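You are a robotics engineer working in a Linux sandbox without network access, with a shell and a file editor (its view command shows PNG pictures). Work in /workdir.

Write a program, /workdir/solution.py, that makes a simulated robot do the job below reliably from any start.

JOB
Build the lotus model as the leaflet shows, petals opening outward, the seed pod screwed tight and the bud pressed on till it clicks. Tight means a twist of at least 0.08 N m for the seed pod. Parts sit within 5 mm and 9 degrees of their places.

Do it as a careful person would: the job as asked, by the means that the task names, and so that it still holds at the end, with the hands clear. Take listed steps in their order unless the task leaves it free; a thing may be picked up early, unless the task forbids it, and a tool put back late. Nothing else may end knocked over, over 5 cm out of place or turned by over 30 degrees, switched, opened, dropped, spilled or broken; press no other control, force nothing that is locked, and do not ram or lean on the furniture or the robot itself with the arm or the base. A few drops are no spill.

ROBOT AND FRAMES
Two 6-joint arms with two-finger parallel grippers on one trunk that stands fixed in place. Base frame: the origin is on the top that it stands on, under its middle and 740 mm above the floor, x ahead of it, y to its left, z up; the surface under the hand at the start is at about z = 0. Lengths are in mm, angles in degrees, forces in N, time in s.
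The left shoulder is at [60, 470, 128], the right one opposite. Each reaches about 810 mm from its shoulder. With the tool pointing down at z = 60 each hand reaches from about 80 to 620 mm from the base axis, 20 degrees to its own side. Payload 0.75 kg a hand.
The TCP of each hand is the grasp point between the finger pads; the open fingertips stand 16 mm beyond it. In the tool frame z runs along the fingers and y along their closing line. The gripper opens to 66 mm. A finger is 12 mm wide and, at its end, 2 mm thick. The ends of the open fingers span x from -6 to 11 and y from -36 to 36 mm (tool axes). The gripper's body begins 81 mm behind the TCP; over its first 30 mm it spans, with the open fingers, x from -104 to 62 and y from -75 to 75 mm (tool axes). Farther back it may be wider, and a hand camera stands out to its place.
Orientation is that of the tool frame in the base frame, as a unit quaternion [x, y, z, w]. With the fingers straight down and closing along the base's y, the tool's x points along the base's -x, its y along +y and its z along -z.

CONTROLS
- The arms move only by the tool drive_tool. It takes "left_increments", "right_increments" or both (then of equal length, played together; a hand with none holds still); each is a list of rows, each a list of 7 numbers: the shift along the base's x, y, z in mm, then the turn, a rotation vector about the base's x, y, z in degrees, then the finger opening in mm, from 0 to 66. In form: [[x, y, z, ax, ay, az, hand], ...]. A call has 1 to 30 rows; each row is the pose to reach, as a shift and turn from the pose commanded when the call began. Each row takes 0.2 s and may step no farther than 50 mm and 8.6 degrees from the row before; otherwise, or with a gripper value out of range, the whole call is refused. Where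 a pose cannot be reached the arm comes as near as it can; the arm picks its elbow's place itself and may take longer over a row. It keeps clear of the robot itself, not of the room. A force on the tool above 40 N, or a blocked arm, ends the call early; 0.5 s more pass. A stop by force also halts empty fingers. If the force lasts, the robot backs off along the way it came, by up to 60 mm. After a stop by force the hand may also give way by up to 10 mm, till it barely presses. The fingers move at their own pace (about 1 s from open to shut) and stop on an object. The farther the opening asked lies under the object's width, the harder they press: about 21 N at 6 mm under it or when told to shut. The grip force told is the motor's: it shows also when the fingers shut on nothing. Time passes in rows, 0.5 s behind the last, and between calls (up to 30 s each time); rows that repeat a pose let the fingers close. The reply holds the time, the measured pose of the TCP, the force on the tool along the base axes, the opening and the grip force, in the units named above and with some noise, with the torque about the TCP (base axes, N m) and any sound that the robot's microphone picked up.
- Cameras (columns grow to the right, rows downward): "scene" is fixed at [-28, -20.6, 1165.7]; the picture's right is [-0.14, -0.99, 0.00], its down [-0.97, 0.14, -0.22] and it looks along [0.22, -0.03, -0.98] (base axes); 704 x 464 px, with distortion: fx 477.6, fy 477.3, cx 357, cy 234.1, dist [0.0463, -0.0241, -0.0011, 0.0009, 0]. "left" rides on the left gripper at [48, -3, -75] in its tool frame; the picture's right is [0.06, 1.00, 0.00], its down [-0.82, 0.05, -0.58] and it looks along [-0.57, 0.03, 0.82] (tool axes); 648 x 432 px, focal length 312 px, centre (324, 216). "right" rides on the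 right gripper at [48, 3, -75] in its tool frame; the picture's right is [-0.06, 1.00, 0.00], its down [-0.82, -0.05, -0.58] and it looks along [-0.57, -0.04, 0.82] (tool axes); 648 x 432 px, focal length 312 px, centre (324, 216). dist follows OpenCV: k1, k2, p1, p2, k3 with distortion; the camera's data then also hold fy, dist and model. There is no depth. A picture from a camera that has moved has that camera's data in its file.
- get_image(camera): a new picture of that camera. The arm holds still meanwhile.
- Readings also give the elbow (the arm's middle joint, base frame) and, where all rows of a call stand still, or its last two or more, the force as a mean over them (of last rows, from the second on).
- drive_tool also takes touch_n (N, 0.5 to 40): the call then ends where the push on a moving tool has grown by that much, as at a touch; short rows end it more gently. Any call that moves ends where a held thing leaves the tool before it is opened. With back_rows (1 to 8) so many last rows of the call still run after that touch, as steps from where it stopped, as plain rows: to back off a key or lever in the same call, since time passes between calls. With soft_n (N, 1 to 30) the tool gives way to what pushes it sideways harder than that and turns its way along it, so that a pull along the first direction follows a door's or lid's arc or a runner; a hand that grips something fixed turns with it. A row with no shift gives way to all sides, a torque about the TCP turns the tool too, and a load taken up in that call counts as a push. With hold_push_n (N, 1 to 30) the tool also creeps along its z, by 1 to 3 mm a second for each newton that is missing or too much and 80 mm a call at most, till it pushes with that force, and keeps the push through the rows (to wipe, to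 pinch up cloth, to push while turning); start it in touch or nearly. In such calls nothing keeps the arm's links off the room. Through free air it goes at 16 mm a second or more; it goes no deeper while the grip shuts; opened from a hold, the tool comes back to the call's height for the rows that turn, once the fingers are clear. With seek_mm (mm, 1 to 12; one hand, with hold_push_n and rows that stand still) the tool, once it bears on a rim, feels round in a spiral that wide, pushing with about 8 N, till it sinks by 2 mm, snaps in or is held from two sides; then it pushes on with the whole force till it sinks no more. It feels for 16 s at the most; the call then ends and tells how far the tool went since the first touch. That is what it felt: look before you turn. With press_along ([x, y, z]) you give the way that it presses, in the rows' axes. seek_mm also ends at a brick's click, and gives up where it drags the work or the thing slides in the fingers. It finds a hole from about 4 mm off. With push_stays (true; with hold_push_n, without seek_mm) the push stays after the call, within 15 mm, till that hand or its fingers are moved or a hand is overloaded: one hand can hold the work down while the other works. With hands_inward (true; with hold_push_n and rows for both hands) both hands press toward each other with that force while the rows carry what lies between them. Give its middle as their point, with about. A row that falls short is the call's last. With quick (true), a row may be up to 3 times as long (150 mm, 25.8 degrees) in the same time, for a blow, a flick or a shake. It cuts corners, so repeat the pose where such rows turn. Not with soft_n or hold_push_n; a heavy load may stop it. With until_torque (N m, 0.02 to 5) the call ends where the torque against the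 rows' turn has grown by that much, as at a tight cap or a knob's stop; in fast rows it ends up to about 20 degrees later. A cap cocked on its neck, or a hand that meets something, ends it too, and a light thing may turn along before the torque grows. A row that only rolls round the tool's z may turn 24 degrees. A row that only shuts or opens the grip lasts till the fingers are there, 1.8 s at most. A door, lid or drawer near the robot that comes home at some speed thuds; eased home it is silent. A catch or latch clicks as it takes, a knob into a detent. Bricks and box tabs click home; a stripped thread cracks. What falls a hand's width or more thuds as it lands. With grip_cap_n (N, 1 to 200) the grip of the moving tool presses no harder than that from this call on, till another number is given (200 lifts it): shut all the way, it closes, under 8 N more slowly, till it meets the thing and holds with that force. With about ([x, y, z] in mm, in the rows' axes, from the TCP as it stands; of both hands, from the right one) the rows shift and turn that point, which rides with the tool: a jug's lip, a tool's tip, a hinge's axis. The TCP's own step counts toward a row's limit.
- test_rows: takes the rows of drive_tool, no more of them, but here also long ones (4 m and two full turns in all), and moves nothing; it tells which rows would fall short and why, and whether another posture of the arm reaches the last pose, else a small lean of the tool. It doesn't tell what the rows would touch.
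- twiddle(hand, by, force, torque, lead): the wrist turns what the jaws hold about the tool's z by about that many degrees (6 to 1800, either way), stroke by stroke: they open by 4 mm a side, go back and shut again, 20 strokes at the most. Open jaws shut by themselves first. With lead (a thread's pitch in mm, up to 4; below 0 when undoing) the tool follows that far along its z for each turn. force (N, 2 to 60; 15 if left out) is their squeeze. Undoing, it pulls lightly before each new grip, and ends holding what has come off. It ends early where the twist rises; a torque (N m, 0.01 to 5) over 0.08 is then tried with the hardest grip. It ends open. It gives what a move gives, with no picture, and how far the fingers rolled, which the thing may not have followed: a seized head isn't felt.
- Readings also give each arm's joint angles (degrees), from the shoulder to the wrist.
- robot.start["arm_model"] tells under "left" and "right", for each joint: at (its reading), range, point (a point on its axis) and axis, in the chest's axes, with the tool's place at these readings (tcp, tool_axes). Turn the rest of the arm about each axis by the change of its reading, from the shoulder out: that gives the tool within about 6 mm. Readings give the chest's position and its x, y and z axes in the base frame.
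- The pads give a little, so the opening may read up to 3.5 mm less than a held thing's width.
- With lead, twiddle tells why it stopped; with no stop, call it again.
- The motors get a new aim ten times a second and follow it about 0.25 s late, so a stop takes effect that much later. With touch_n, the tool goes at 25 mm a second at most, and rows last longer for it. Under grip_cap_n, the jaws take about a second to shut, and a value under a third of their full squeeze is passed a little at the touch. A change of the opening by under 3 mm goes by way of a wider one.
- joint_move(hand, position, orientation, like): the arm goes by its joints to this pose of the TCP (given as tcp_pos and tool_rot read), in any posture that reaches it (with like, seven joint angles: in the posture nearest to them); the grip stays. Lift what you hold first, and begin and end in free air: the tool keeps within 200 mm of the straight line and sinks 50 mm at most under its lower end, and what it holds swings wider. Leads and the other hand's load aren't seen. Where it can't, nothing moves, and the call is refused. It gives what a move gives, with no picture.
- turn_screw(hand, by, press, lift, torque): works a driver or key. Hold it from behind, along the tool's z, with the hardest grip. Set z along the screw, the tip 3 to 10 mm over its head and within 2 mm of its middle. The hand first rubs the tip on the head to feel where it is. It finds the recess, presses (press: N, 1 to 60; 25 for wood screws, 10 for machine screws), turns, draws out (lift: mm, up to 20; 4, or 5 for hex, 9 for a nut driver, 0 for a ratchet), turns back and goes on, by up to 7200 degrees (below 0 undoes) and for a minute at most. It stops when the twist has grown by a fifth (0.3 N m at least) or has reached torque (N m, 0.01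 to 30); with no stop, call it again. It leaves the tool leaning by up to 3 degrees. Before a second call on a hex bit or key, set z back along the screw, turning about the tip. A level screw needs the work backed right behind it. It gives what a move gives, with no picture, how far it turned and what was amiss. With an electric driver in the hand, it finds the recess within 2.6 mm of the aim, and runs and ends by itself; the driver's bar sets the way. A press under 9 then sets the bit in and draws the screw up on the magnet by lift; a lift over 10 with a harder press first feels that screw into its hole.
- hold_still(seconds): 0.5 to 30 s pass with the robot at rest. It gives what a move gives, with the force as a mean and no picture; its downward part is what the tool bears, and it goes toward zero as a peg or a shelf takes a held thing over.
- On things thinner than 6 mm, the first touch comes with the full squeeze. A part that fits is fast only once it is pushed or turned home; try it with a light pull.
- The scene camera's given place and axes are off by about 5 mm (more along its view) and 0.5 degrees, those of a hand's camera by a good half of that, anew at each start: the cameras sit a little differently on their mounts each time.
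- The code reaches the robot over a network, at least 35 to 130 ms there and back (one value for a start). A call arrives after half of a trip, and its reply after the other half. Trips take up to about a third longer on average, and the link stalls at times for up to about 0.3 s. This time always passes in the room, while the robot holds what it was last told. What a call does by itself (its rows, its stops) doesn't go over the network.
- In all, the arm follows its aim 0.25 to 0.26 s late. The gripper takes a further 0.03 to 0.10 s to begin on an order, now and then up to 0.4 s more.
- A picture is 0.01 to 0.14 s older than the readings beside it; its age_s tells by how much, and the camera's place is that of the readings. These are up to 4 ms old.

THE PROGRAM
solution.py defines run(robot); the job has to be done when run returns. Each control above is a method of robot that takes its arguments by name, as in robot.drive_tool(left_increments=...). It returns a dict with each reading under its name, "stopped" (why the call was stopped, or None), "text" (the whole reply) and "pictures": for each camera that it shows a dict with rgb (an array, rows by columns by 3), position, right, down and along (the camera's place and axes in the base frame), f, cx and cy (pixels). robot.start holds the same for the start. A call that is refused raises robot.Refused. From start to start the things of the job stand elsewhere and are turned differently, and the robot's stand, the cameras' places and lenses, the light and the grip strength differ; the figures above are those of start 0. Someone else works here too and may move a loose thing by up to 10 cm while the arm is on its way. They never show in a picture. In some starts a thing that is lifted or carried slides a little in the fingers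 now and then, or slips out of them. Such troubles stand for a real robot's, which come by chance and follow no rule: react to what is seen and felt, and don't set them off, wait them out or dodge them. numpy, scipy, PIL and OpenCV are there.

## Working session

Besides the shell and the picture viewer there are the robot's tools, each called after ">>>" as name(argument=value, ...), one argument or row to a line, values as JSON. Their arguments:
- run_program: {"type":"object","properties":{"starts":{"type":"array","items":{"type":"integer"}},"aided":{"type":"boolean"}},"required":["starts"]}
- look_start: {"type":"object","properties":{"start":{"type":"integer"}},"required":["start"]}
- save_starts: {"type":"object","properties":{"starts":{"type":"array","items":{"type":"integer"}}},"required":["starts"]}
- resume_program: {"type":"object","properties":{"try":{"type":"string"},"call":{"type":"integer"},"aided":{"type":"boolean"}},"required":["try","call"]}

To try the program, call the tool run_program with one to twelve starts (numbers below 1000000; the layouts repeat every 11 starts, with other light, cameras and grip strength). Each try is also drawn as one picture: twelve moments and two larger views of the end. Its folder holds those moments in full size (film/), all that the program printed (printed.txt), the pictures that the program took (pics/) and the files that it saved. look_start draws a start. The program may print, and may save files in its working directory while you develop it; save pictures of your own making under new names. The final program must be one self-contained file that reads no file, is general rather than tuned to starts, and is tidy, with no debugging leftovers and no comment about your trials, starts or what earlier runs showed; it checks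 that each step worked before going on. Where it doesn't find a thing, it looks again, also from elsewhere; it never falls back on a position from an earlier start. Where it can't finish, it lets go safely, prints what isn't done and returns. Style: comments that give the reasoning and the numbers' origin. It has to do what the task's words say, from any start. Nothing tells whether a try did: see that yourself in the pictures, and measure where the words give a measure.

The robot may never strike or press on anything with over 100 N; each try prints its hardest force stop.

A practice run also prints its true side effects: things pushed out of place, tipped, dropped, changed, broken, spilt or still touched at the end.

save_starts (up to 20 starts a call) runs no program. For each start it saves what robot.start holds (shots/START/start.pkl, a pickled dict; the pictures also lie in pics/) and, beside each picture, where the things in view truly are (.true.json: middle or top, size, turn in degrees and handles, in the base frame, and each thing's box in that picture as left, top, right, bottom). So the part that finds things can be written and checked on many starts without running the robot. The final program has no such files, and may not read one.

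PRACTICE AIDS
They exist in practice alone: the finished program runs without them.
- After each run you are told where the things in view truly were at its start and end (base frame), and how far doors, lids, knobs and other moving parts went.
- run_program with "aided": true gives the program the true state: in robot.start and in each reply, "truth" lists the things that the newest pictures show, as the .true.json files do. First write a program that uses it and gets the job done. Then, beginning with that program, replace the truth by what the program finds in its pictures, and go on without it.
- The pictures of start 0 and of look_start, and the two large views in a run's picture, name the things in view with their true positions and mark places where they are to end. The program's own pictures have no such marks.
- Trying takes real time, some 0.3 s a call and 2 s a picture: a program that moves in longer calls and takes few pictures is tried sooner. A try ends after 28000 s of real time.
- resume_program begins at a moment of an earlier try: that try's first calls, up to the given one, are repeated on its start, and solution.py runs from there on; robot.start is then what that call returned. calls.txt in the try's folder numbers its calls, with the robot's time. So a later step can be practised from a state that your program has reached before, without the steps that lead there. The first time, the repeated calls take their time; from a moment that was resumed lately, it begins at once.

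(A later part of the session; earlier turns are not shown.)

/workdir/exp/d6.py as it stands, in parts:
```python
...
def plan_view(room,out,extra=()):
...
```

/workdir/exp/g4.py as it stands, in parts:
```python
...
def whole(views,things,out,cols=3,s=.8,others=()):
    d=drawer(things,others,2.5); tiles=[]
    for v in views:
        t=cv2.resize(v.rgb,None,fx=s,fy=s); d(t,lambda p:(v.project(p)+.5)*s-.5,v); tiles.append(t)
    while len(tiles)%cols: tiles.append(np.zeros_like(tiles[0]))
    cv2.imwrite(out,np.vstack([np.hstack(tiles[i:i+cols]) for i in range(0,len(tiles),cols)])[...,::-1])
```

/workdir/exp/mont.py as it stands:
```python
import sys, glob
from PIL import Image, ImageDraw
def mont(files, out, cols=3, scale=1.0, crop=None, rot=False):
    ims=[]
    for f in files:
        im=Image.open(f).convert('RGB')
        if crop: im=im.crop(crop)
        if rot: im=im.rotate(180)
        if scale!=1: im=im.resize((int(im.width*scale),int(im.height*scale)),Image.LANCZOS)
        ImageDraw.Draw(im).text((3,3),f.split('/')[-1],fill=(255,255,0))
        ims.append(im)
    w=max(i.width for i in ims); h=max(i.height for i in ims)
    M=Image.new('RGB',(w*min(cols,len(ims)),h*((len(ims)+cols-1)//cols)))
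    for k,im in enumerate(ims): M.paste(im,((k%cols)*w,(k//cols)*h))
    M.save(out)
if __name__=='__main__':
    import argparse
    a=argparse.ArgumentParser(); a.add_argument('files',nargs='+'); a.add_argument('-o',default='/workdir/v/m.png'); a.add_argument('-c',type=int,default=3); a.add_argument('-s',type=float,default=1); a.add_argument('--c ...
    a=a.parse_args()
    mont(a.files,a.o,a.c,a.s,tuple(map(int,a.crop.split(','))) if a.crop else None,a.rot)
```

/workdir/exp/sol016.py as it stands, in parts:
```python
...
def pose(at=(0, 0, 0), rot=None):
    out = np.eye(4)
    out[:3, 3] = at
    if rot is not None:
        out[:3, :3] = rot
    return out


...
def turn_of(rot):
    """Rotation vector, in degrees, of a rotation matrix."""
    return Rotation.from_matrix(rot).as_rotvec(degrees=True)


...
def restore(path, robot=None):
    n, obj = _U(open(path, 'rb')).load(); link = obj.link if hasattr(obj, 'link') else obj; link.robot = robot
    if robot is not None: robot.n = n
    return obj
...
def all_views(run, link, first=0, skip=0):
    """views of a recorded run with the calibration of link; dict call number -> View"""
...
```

View /workdir/runs/016_start33/film.png

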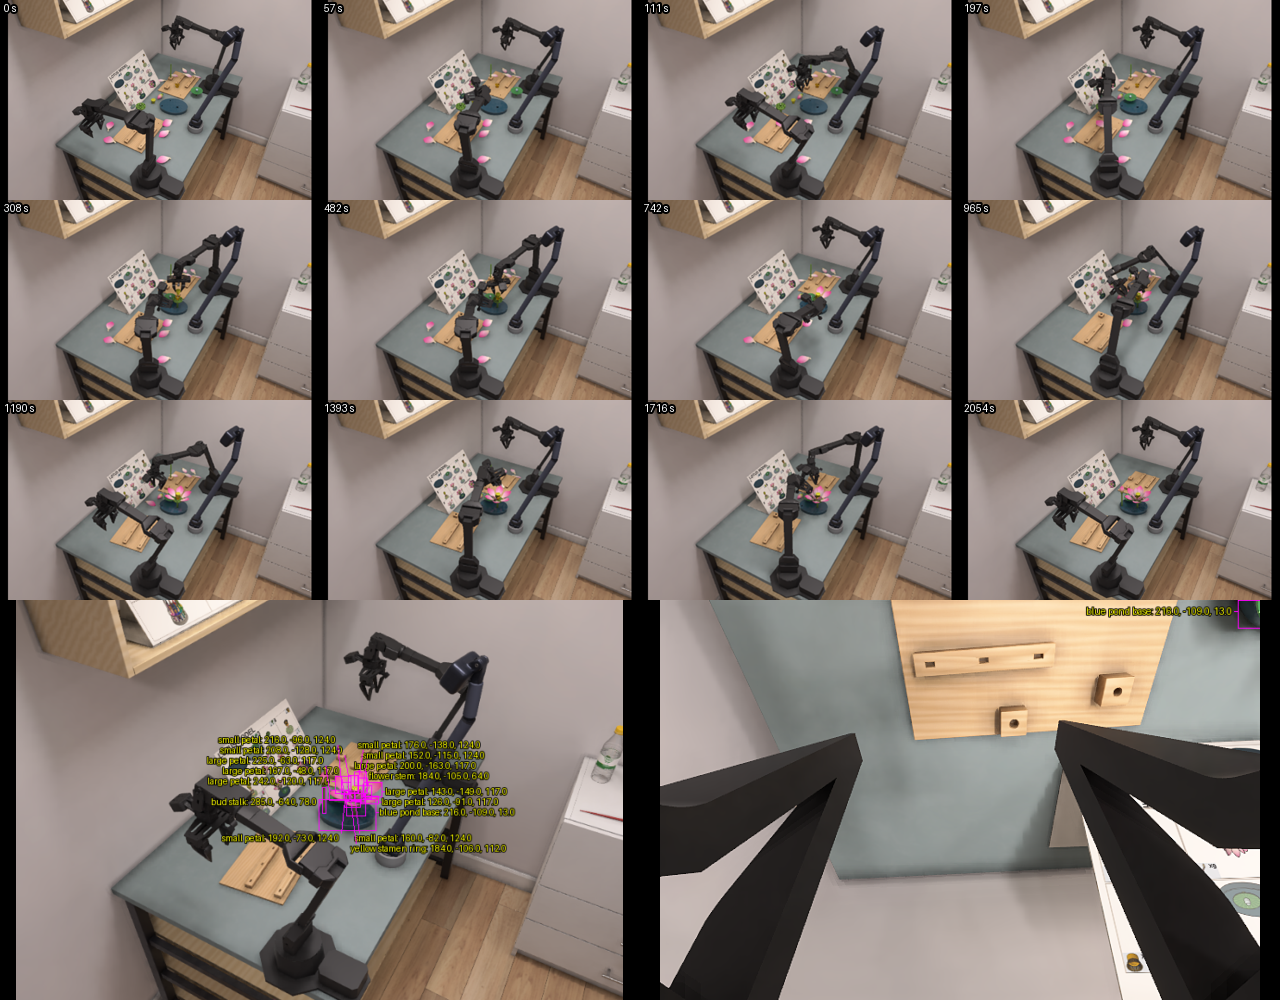

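```bash
cd /workdir; awk '$1>=535' runs/016_start43/log.txt | sed 's/where=.*//; s/np.float64//g' | cut -c1-190; ls runs/016_start43/dv | awk -F_ '$1>=540' | tr '\n' ' '; for s in 33 39 31 41 34 46 40; do ls runs/016_start$s/pics/*.png | tail -5 | sed -n '2p;4p'; done > /tmp/l.txt; python3 exp/mont.py $(head -12 /tmp/l.txt) -o v/a.jpg -c 4 -s 0.6
```

```text
 [-1.22  0.13  0.36  3.98 -0.48 -3.24  0.   -2.   -0.    0.17 -0.24 -0.69 -0.89 -0.65  0.1  -0.19 -0.05]] leftover=[0.07 0.08 0.08 0.02 0.01 0.01] n=3346 px=0.25 per=[  0   0   3   0 161   2
 537   936   sight large [(0.81)] moved=[ 0.4  0.2 -0.7 -0.1  0.1 -0.1]
 537   936   watch 0.80 0.71 0.65 foot=[-0.41  0.5   0.29] held=[-0.2  0.   0.6  0.   0.   0.1] base=[ 0.2 -0.  -0.1 -0. ] shift=[ 0.3  1.8 -0.5]
 542   941   watch 0.87 0.71 0.64 foot=[-0.63  0.24  0.17] held=[-0.8  1.5 -2.1 -4.1 -1.2 -0.1] base=[ 0.8 -0.2 -0.3  0.4] shift=[-0.1  2.3 -0.3]
 542   941   sits large 0.87 162 [-0.63  0.24  0.17] [-1.18  4.09 -0.08]
 542   941 plan left [295. 365.  12.] across 0.55 0 -1 15 1 5 cost=17.36 brushed=0
 546   954   sight large [(0.77)] moved=[-0.  -0.3 -1.1  0.2  1.1  0.1]
 552   962   at grasp 2.87 [ 1.66 -0.06  2.92 -0.43 -0.75  0.25]
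 552   962 TROUBLE the fingers did not get round the large petal 
 557   968 plan left [295. 364.  11.] across 0.55 0 1 15 1 5 cost=19.81 brushed=0
 560   976   sight large [(0.92)] moved=[ 0.2 -0.2  0.3  0.4  1.3 -0.2]
 566   983   at grasp 3.3 [ 1.04 -0.83  3.39 -0.28 -0.69 -0.2 ]
 566   983 TROUBLE the fingers did not get round the large petal 
 571   990 plan left [295. 364.  12.] across 0.45 0 -1 -30 1 3 cost=22.06 brushed=0
 574   998   sight large [(0.86)] moved=[-0.  -0.1 -0.2 -0.2  0.6  0.1]
 582  1007   at grasp 1.51 [ 1.47 -0.22  1.57  0.37 -0.66 -0.09]
 584  1010    reply drive_tool stopped in row 2 (left hand): the held thing left the tool; the commanded pose is now the measured one {'stopped in row 2 (left hand)': 'the held thing left th
 584  1010 TROUBLE a move was cut short (stopped in row 2 (left hand): the held thing left the tool; the commanded pose is now the measured one) 
 589  1016 drag left [295. 364.  11.] [ 0. 50.  0.] cost=0.0
 591  1021   sight large [(0.05)] moved=[-0.1 -1.1 -0.4 -0.   3.2  2.9]
 591  1021 TROUBLE the large petal is not where it was 
 605  1044 found; missing []
 605  1044 plan left [277. 360.  11.] across 0.55 0 -1 15 1 5 cost=16.7 brushed=0
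 608  1054   sight large [(0.81)] moved=[ 0.2 -0.5 -0.5 -2.   0.8 -1.2]
 614  1062   at grasp 4.79 [ 1.3  -1.46  4.8  -0.64 -0.13 -0.15]
 614  1062 TROUBLE the fingers did not get round the large petal 
 619  1068 plan left [277. 359.  11.] across 0.55 0 1 15 1 5 cost=18.2 brushed=0
 622  1076   sight large [(0.95)] moved=[-0.2  0.  -0.3  1.4 -0.1  1. ]
 626  1081   at grasp 5.74 [ 0.36 -1.48  5.81 -0.44 -0.48 -0.19]
 626  1081 TROUBLE the fingers did not get round the large petal 
 631  1087 plan left [277. 359.  10.] across 0.55 0 -1 -30 1 5 cost=20.34 brushed=0
 634  1095   sight large [(0.92)] moved=[ 0.1 -0.1 -0.1 -0.1 -0.5 -0.1]
 636  1099   at grasp 5.8 [ 1.69  1.02  5.72 -0.59 -0.36  0.38]
 636  1099 TROUBLE the fingers did not get round the large petal 
 641  1105 plan left [277. 359.  10.] across 0.55 0 -1 0 1 5 cost=16.93 brushed=0
 643  1111   sight large [(0.85)] moved=[ 0.   0.4  0.   0.   0.5 -0.1]
 645  1114   at grasp 5.84 [ 1.78 -0.77  5.83 -0.25 -0.07 -0.71]
 645  1114 TROUBLE the fingers did not get round the large petal 
 650  1120 plan left [277. 359.  10.] across 0.55 0 1 0 1 5 cost=18.45 brushed=0
 653  1128   sight large [(0.93)] moved=[ 0.1 -0.6 -0.3  0.5 -0.7  0.3]
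 655  1132   at grasp 6.38 [ 0.87 -0.54  6.4  -0.05 -0.23 -0.04]
 655  1132 TROUBLE the fingers did not get round the large petal 
 660  1138 plan left [277. 359.  10.] across 0.45 0 1 30 1 5 cost=21.5 brushed=0
 662  1141   sight large [(0.9)] moved=[-0.   0.5  0.1  1.1  0.4  0.2]
 664  1144   at grasp 6.22 [ 1.58 -5.16  6.27 -0.23 -0.19 -0.28]
 664  1144 TROUBLE the fingers did not get round the large petal 
 665  1148 END cpu=86.48 mb=247
0542_watch_large_l.jpg 0542_watch_large_r.jpg 0546_sight_large_l.jpg 0560_sight_large_l.jpg 0574_sight_large_l.jpg 0591_sight_large_l.jpg 0608_sight_large_l.jpg 0622_sight_large_l.jpg 0634_sight_large_l.jpg 0643_sight_large_l.jpg 0653_sight_large_l.jpg 0662_sight_large_l.jpg 
```

View /workdir/v/a.jpg

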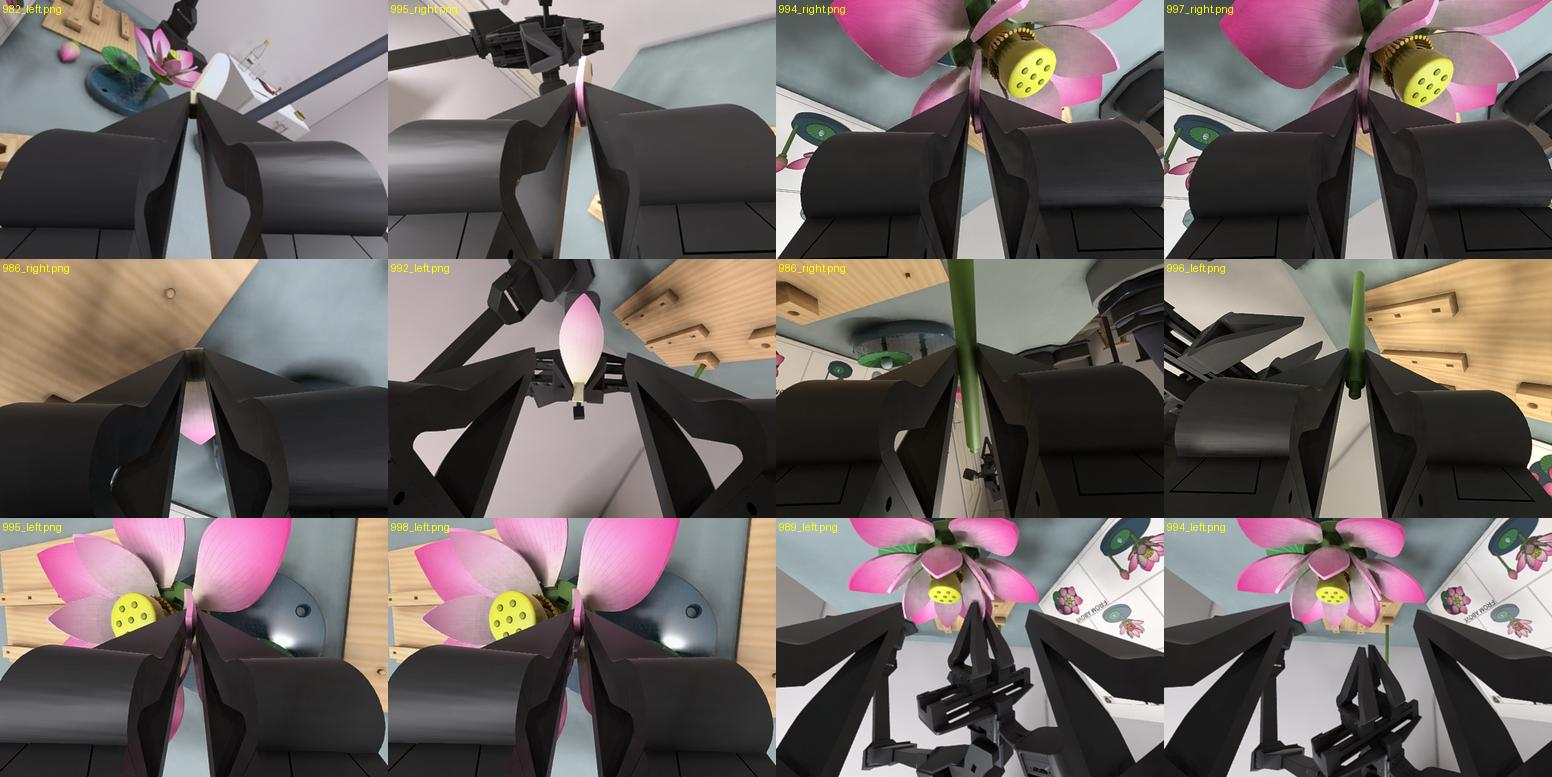

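```bash
cd /workdir; for s in 33 39 31 41 34 46; do ls -v runs/016_start$s/pics/*.png | tail -5 | sed -n '2p;4p'; done > /tmp/l.txt; python3 exp/mont.py $(head -12 /tmp/l.txt) -o v/a.jpg -c 4 -s 0.6; d=runs/016_start43/dv; python3 exp/mont.py $d/0546* $d/0574* $d/0591* $d/0608* $d/0643* $d/0662* -o v/b.jpg -c 3 -s 0.4
```

```text
(no output)
```

View /workdir/v/a.jpg

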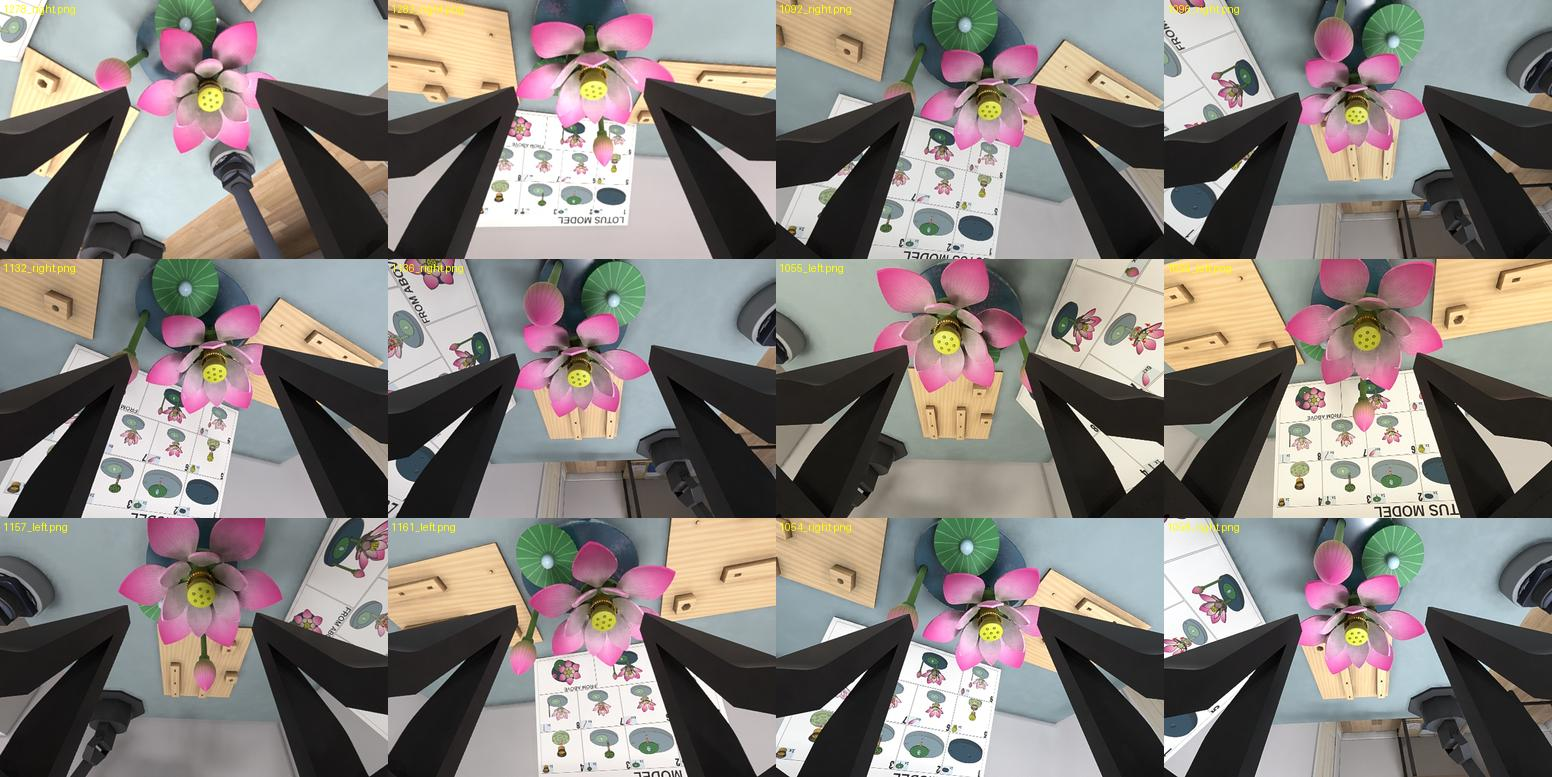

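View /workdir/v/b.jpg

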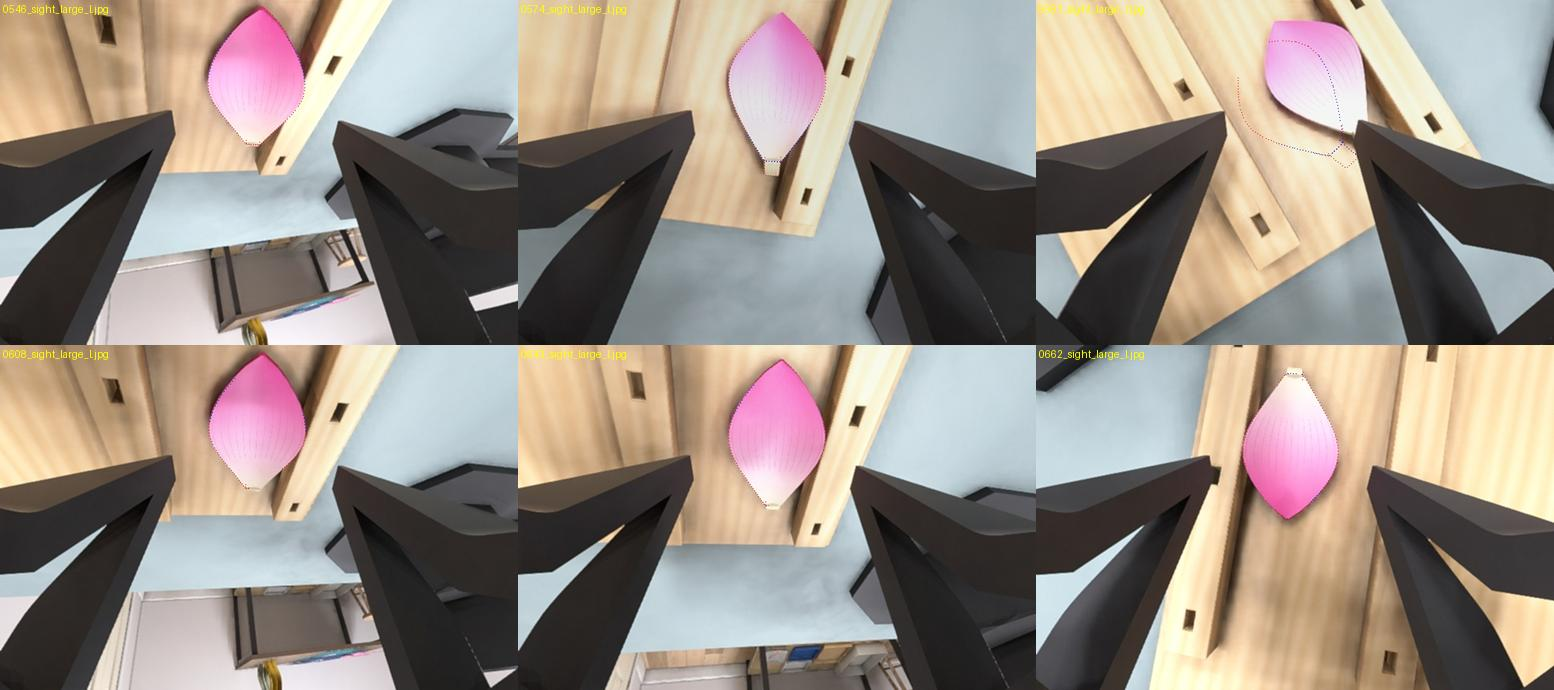

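```bash
cd /workdir; grep -h stock runs/016_start*/log.txt | cut -c1-130; cat > exp/t.py <<'E'
from g4 import *
import glob
run='016_start43'
B=restore(sorted(glob.glob('/workdir/runs/%s/ck/*before_leaf.ck'%run))[0])
V=all_views(run,B.link); tr=[t for t in B.room.things if 'tray' in t.kind]
for t in tr: print(t.kind,t.pose[:3,3],turn_of(t.pose[:3,:3]),t.support)
ks=sorted(V); print(ks[:20])
whole([V[k] for k in (ks[2],ks[4],ks[5],574,643,662)],tr,'/workdir/v/a.jpg',3,.8)
E
cd exp; python3 t.py
```

```text
  71   126 stock leaflet [601, -1, 130] 0.31 right tray [354, -324, 12] 0.65 left tray [352, 246, 13] 0.76 base [341, -35, 12] 0.7
  71   124 stock leaflet [541, -109, 132] 0.34 right tray [303, -377, 14] 0.68 left tray [302, 193, 13] 0.65 base [216, -111, 12] 
  71   123 stock leaflet [624, 89, 131] 0.34 right tray [361, -225, 14] 0.68 left tray [361, 346, 13] 0.70 base [323, 46, 12] 0.71
  71   125 stock leaflet [624, -32, 132] 0.30 left tray [357, 247, 13] 0.77 right tray [361, -323, 12] 0.70 base [335, -38, 12] 0.
  71   129 stock leaflet [617, 68, 134] 0.30 right tray [361, -224, 15] 0.68 left tray [358, 347, 14] 0.71 base [399, 68, 14] 0.67
  71   122 stock leaflet [618, 39, 132] 0.31 right tray [352, -223, 13] 0.70 left tray [349, 347, 13] 0.73 base [373, 62, 12] 0.68
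  71   127 stock leaflet [613, 17, 131] 0.33 right tray [352, -273, 14] 0.57 left tray [350, 297, 14] 0.61 base [354, 2, 12] 0.64 
  71   123 stock leaflet [620, -36, 135] 0.28 left tray [355, 248, 16] 0.66 right tray [360, -322, 16] 0.66 base [312, -24, 14] 0.
right tray [ 352.18 -272.83   -1.13] [0.14 0.04 0.23] 0.571456774716149
left tray [349.99 296.59  -0.89] [ 0.07 -0.05  0.28] 0.6094131541851227
[3, 5, 7, 9, 11, 13, 15, 17, 19, 21, 23, 25, 27, 29, 31, 33, 35, 38, 40, 42]
```

View /workdir/v/a.jpg

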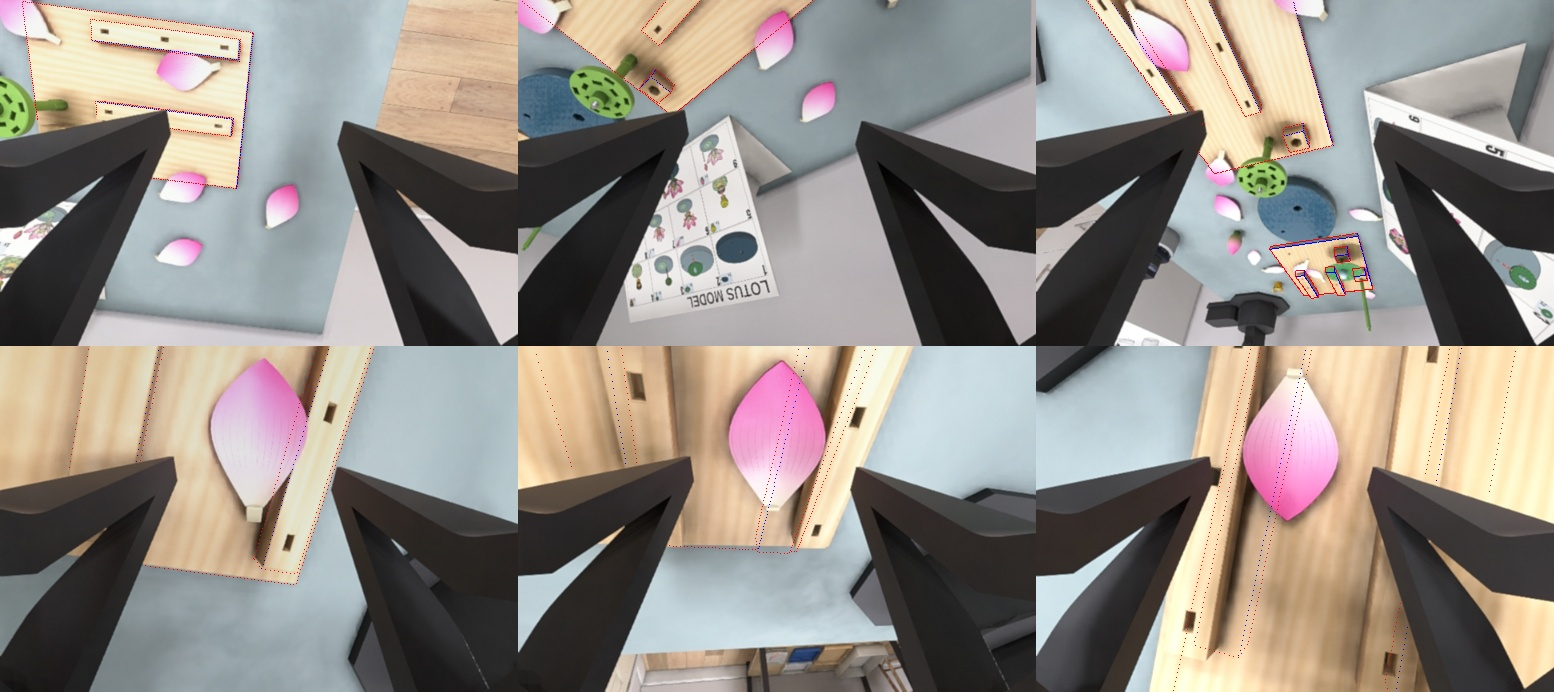

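```bash
cd /workdir; f() { awk -v a=$2 -v b=$3 '$1>=a && $1<=b && NR>4' runs/016_start$1/log.txt | sed 's/where=.*//; s/np.float64//g' | cut -c1-${4:-170}; echo; }; f 33 385 425; f 33 555 700; f 33 1015 1075; f 33 1125 1160
```

```text
 385   698   sight large [(0.77)] moved=[-0.3 -0.   0.3  0.3  1.   0.3]
 385   698   watch 0.77 0.73 0.69 foot=[-0.4  -0.11 -0.35] held=[ 0.3  0.  -0.1 -0.3 -0.9 -0.4] base=[ 0.2 -0.  -0.  -0. ] shift=[-0.5 -0.5  0.2]
 390   703   watch 0.57 0.69 0.73 foot=[ 0.15  0.55 -0.52] held=[-0.  -1.1 -0.9  1.4 -0.  -1.6] base=[ 0.3  0.2 -0.1  0. ] shift=[-0.5 -1.2 -0. ]
 390   703   sits large 0.57 172 [ 0.15  0.55 -0.52] [ 1.26  0.71 -1.61]
 390   703 plan left [314. 161.  24.] across 0.65 0 1 -15 1 8 cost=7.08 brushed=0
 394   714   sight large [(0.89)] moved=[ 0.4  0.1 -0.6 -0.6 -1.4  0.1]
 398   720   at grasp 0.38 [ 0.2  -0.07 -0.33  0.73 -0.17  0.06]
 400   722   gripped across 0.65 0 1 -15 1 8 opening=47.3 width=47.3
 402   724   sight large [(0.81)] moved=[-0.2 -0.6 -0.2  0.5  0.7 -1.2]
 402   724 next left fit=inf relay=6.08 grasp=flat 1 0 at=[220. 100. 150.]
 403   728    reply drive_tool stopped in row 13 (left hand): the held thing left the tool; the commanded pose is now the measured one {'stopped in row 13 (left hand)': '
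 403   728 TROUBLE a move was cut short (stopped in row 13 (left hand): the held thing left the tool; the commanded pose is now the measured one) 
 418   752 found; missing []
 418   752 plan left [275.  96.  10.] across 0.55 0 1 -15 1 8 cost=6.37 brushed=0
 420   757   sight large [(0.86)] moved=[-0.2  0.3  0.1  0.6 -0.1 -0.1]
 425   764   at grasp 0.65 [-0.03 -1.06  0.18  0.39 -0.39  0.1 ]

 559   970   watch 0.51 0.73 0.60 foot=[ 0.24 -0.96 -0.21] held=[-1.3 -0.7 -0.8  2.7 -2.7  0.4] base=[-0.2 -0.3 -0.1  0.2] shift=[ 1.6  0.6 -0. ]
 559   970   sits large 0.51 171 [ 0.24 -0.96 -0.21] [-3.66  0.98  0.4 ]
 559   970 drag left [178.  46.   6.] [50.  0.  0.] cost=7.14
 562   981   sight large [(0.84)] moved=[-0.6  0.3  0.1 -1.2 -1.1  0.3]
 568   989   at grasp 1.8 [-2.47 -1.39  0.85  0.85 -0.39 -0.11]
 580  1012 found; missing []
 580  1012 plan right [226.  40.   6.] tab 1 -60 1 2 cost=11.14 brushed=0
 584  1025   sight large [(0.76)] moved=[ 0.2  0.8 -0.8  0.2 -0.6  0.5]
 590  1032   at grasp 1.29 [-0.56  0.49  1.32  0.15  0.19  0.3 ]
 592  1034   gripped tab 1 -60 1 2 opening=13.7 width=8.85
 593  1036 TROUBLE the fingers did not close on the large petal 
 598  1042 plan right [226.  41.   5.] tab 1 -60 1 2 cost=17.38 brushed=0
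 600  1043   sight large [(0.65)] moved=[ 0.6  0.9 -0.5  1.2 -0.   1.6]
 607  1052   at grasp 1.92 [-0.6  -0.45  2.05  0.84  0.67  0.8 ]
 609  1054   gripped tab 1 -60 1 2 opening=13.9 width=8.85
 610  1055 TROUBLE the fingers did not close on the large petal 
 615  1061 plan right [227.  42.   5.] tab 1 -60 1 2 cost=24.13 brushed=0
 617  1063   sight large [(0.68)] moved=[ 0.   1.1 -0.  -0.2 -0.2  2.2]
 623  1070   at grasp 1.97 [-1.19 -0.08  2.06  0.49  0.45  0.64]
 625  1072   gripped tab 1 -60 1 2 opening=14.3 width=8.85
 626  1073 TROUBLE the fingers did not close on the large petal 
 631  1080 drag left [227.  43.   5.] [-22.  12.   0.] cost=13.09
 635  1091   sight large [(0.77)] moved=[-1.2  0.5  1.3 -1.5  0.2  0.3]
 641  1098   at grasp 2.48 [-3.78 -0.04  0.36 -0.39 -0.28  0.19]
 653  1121 found; missing []
 653  1121 plan right [217.  51.   3.] tab 1 -60 1 2 cost=10.17 brushed=0
 657  1133   sight large [(0.8)] moved=[-0.   0.3 -1.   0.5  0.5  0.2]
 660  1137   at grasp 0.98 [ 1.52  0.06 -0.39  0.19  0.16 -0.26]
 662  1139   gripped tab 1 -60 1 2 opening=11.6 width=8.85
 664  1141   sight large [(0.25), (0.23), (0.26), (0.05), (-0.01), (0.15), (0.21), (0.28), (0.2), (0.17), (0.03), (0.17)] moved=[ -3.7  -0.4  -0.4  -3.9   1.  -10.2]
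 664  1141 next right fit=inf relay=6.54 grasp=flat -1 -15 at=[310. 100. 150.]
 668  1148   sight large [(0.34), (0.28), (0.29), (0.07), (0.14), (0.26), (0.2), (0.38), (0.26), (0.24), (0.04), (0.17)] moved=[-4.2  0.5 -0.1 -4.7  1.8 -8.6]
 670  1151   sight large [(0.35)] moved=[ 0.3 -2.7  4.4 -2.8 -3.4 -4.4]
 670  1151 TROUBLE the large petal is not where it was 
 691  1185 found; missing []
 691  1185 plan right [382. -68.   2.] across 0.55 0 1 -15 1 8 cost=6.95 brushed=0
 694  1194   sight large [(0.88)] moved=[-0.6  0.1 -0.6 -0.1  0.4  0.2]
 696  1197   at grasp 0.89 [-1.24  0.27 -0.66  0.11  0.23  0.3 ]
 698  1200   gripped across 0.55 0 1 -15 1 8 opening=48.8 width=50.2
 700  1202   sight large [(0.88)] moved=[ 0.1 -0.4 -0.4 -1.1 -0.3  0.5]
 700  1202 next right fit=inf relay=6.62 grasp=flat -1 -15 at=[400.   0. 150.]

1016  1711   sight small [(0.8)] moved=[ 0.2 -0.1  0.6 -0.2 -0.6  0. ]
1016  1711   watch 0.79 0.68 0.03 foot=[-0.42  0.52 -0.4 ] held=[-0.1  0.  -0.5  0.   0.4 -0.2] base=[-0.  -0.1  0.  -0. ] shift=[ 0.   0.3 -1.2]
1021  1716   watch 0.57 0.62 0.13 foot=[ 0.35 -0.94 -0.02] held=[-0.4  1.9 -0.5 -3.  -1.8  0.9] base=[ 0.3 -0.4 -0.3  0.1] shift=[-0.   0.1 -0.8]
1021  1716   sits small 0.57 116 [ 0.35 -0.94 -0.02] [-3.05  1.7   0.9 ]
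1021  1716 drag right [ 451. -352.    3.] [ 38. -65.   0.] cost=0.73
1025  1728   sight small [(0.83)] moved=[0.8 0.1 0.7 1.5 1.6 0.1]
1027  1732   at grasp 0.65 [0.24 0.87 0.62 0.22 0.1  0.25]
1039  1756 found; missing []
1039  1756 TROUBLE no way was found to take up the small petal 
1043  1760 drag right [ 455. -358.    3.] [ 25. -43.   0.] cost=0.45
1047  1772   sight small [(0.85)] moved=[ 0.   0.1 -0.  -0.2 -0.  -0.1]
1051  1777   at grasp 0.96 [-0.31  0.7   0.95  0.01  0.1   0.01]
1063  1800 found; missing []
1063  1800 plan right [ 475. -395.    3.] across 0.55 0 -1 -15 1 5 cost=14.21 brushed=0
1065  1805   sight small [(0.92)] moved=[ 0.3  0.   0.3  0.5  0.4 -0.1]
1068  1810   at grasp 0.46 [-0.26  0.09  0.47 -0.13  0.07 -0.2 ]
1070  1812   gripped across 0.55 0 -1 -15 1 5 opening=32.0 width=32.95
1072  1814   sight small [(0.87)] moved=[ 0.3 -0.6  0.3  0.4 -0.9 -0.5]
1072  1814 next right fit=inf relay=12.09 grasp=end 0 0 at=[220. 100. 150.]

1127  1907   sight stalk [(0.88)] moved=[ 2.3  0.2 -0.2  0.2 -1.5  0.4]
1129  1910   at grasp 0.98 [-1.05  0.85  0.98 -0.14 -0.19  0.17]
1131  1913   gripped round 0 15 0 opening=8.7 width=9.8
1133  1915   sight stalk [(0.76)] moved=[-0.2  0.7  0.  -0.2  1.3 -0.8]
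1133  1915 next right fit=0.11 relay=inf grasp=None at=None
1134  1918 lookout [-46.98  24.05 102.24 -71.59  46.4  109.11] drag=[0. 0. 0.]
1138  1924   watch 0.22 foot=[-1.37  2.61 45.9 ] held=[-0.8  2.1  0.4  0.   0.7 -0. ] base=[-0.8  2.1  0.4 -0. ] shift=[-2.3 -4.3 -1. ]
1138  1924   model 0.34 moved=0.88
1138  1924 TROUBLE the base is not where it was 
1153  1943 inspect base 0.54
1153  1943 next right fit=0.11 relay=inf grasp=None at=None
1155  1952 lookout [-47.03  24.19 102.33 -71.82  46.29 109.4 ] drag=[0. 0. 0.]
1159  1958   watch 0.35 foot=[-1.58  2.26 42.79] held=[ 0.3  1.7 -0.7  0.4  0.3 -0.1] base=[ 0.3  1.7 -0.7 -0.1] shift=[-3.3 -4.   0.9]
1159  1958   model 0.46 moved=1.24
1159  1958   sight stalk [(0.88)] moved=[ 0.1 -0.3 -0.1  0.1  0.1 -0. ]
1159  1958   watch 0.89 0.31 foot=[-1.31  0.82 42.67] held=[-0.1  0.   0.2  0.1 -0.   0.5] base=[-0.4  0.3  0.1  0.4] shift=[-1.4 -2.4  0.8]
```

```bash
cd /workdir; d=runs/016_start33/dv; python3 exp/mont.py $d/0562* $d/0584* $d/0657* $d/0664* $d/0668* $d/0670* $d/1025* $d/1138_watch* -o v/b.jpg -c 3 -s 0.4; cd exp; cat > t.py <<'E'
from d6 import *
import glob
B=restore(sorted(glob.glob('/workdir/runs/016_start33/ck/0559*'))[0]); plan_view(B.room,'/tmp/pv.png'); im=cv2.imread('/tmp/pv.png'); cv2.imwrite('/workdir/v/a.jpg',im[60:760,100:1400])
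E
python3 t.py
```

```text
(no output)
```

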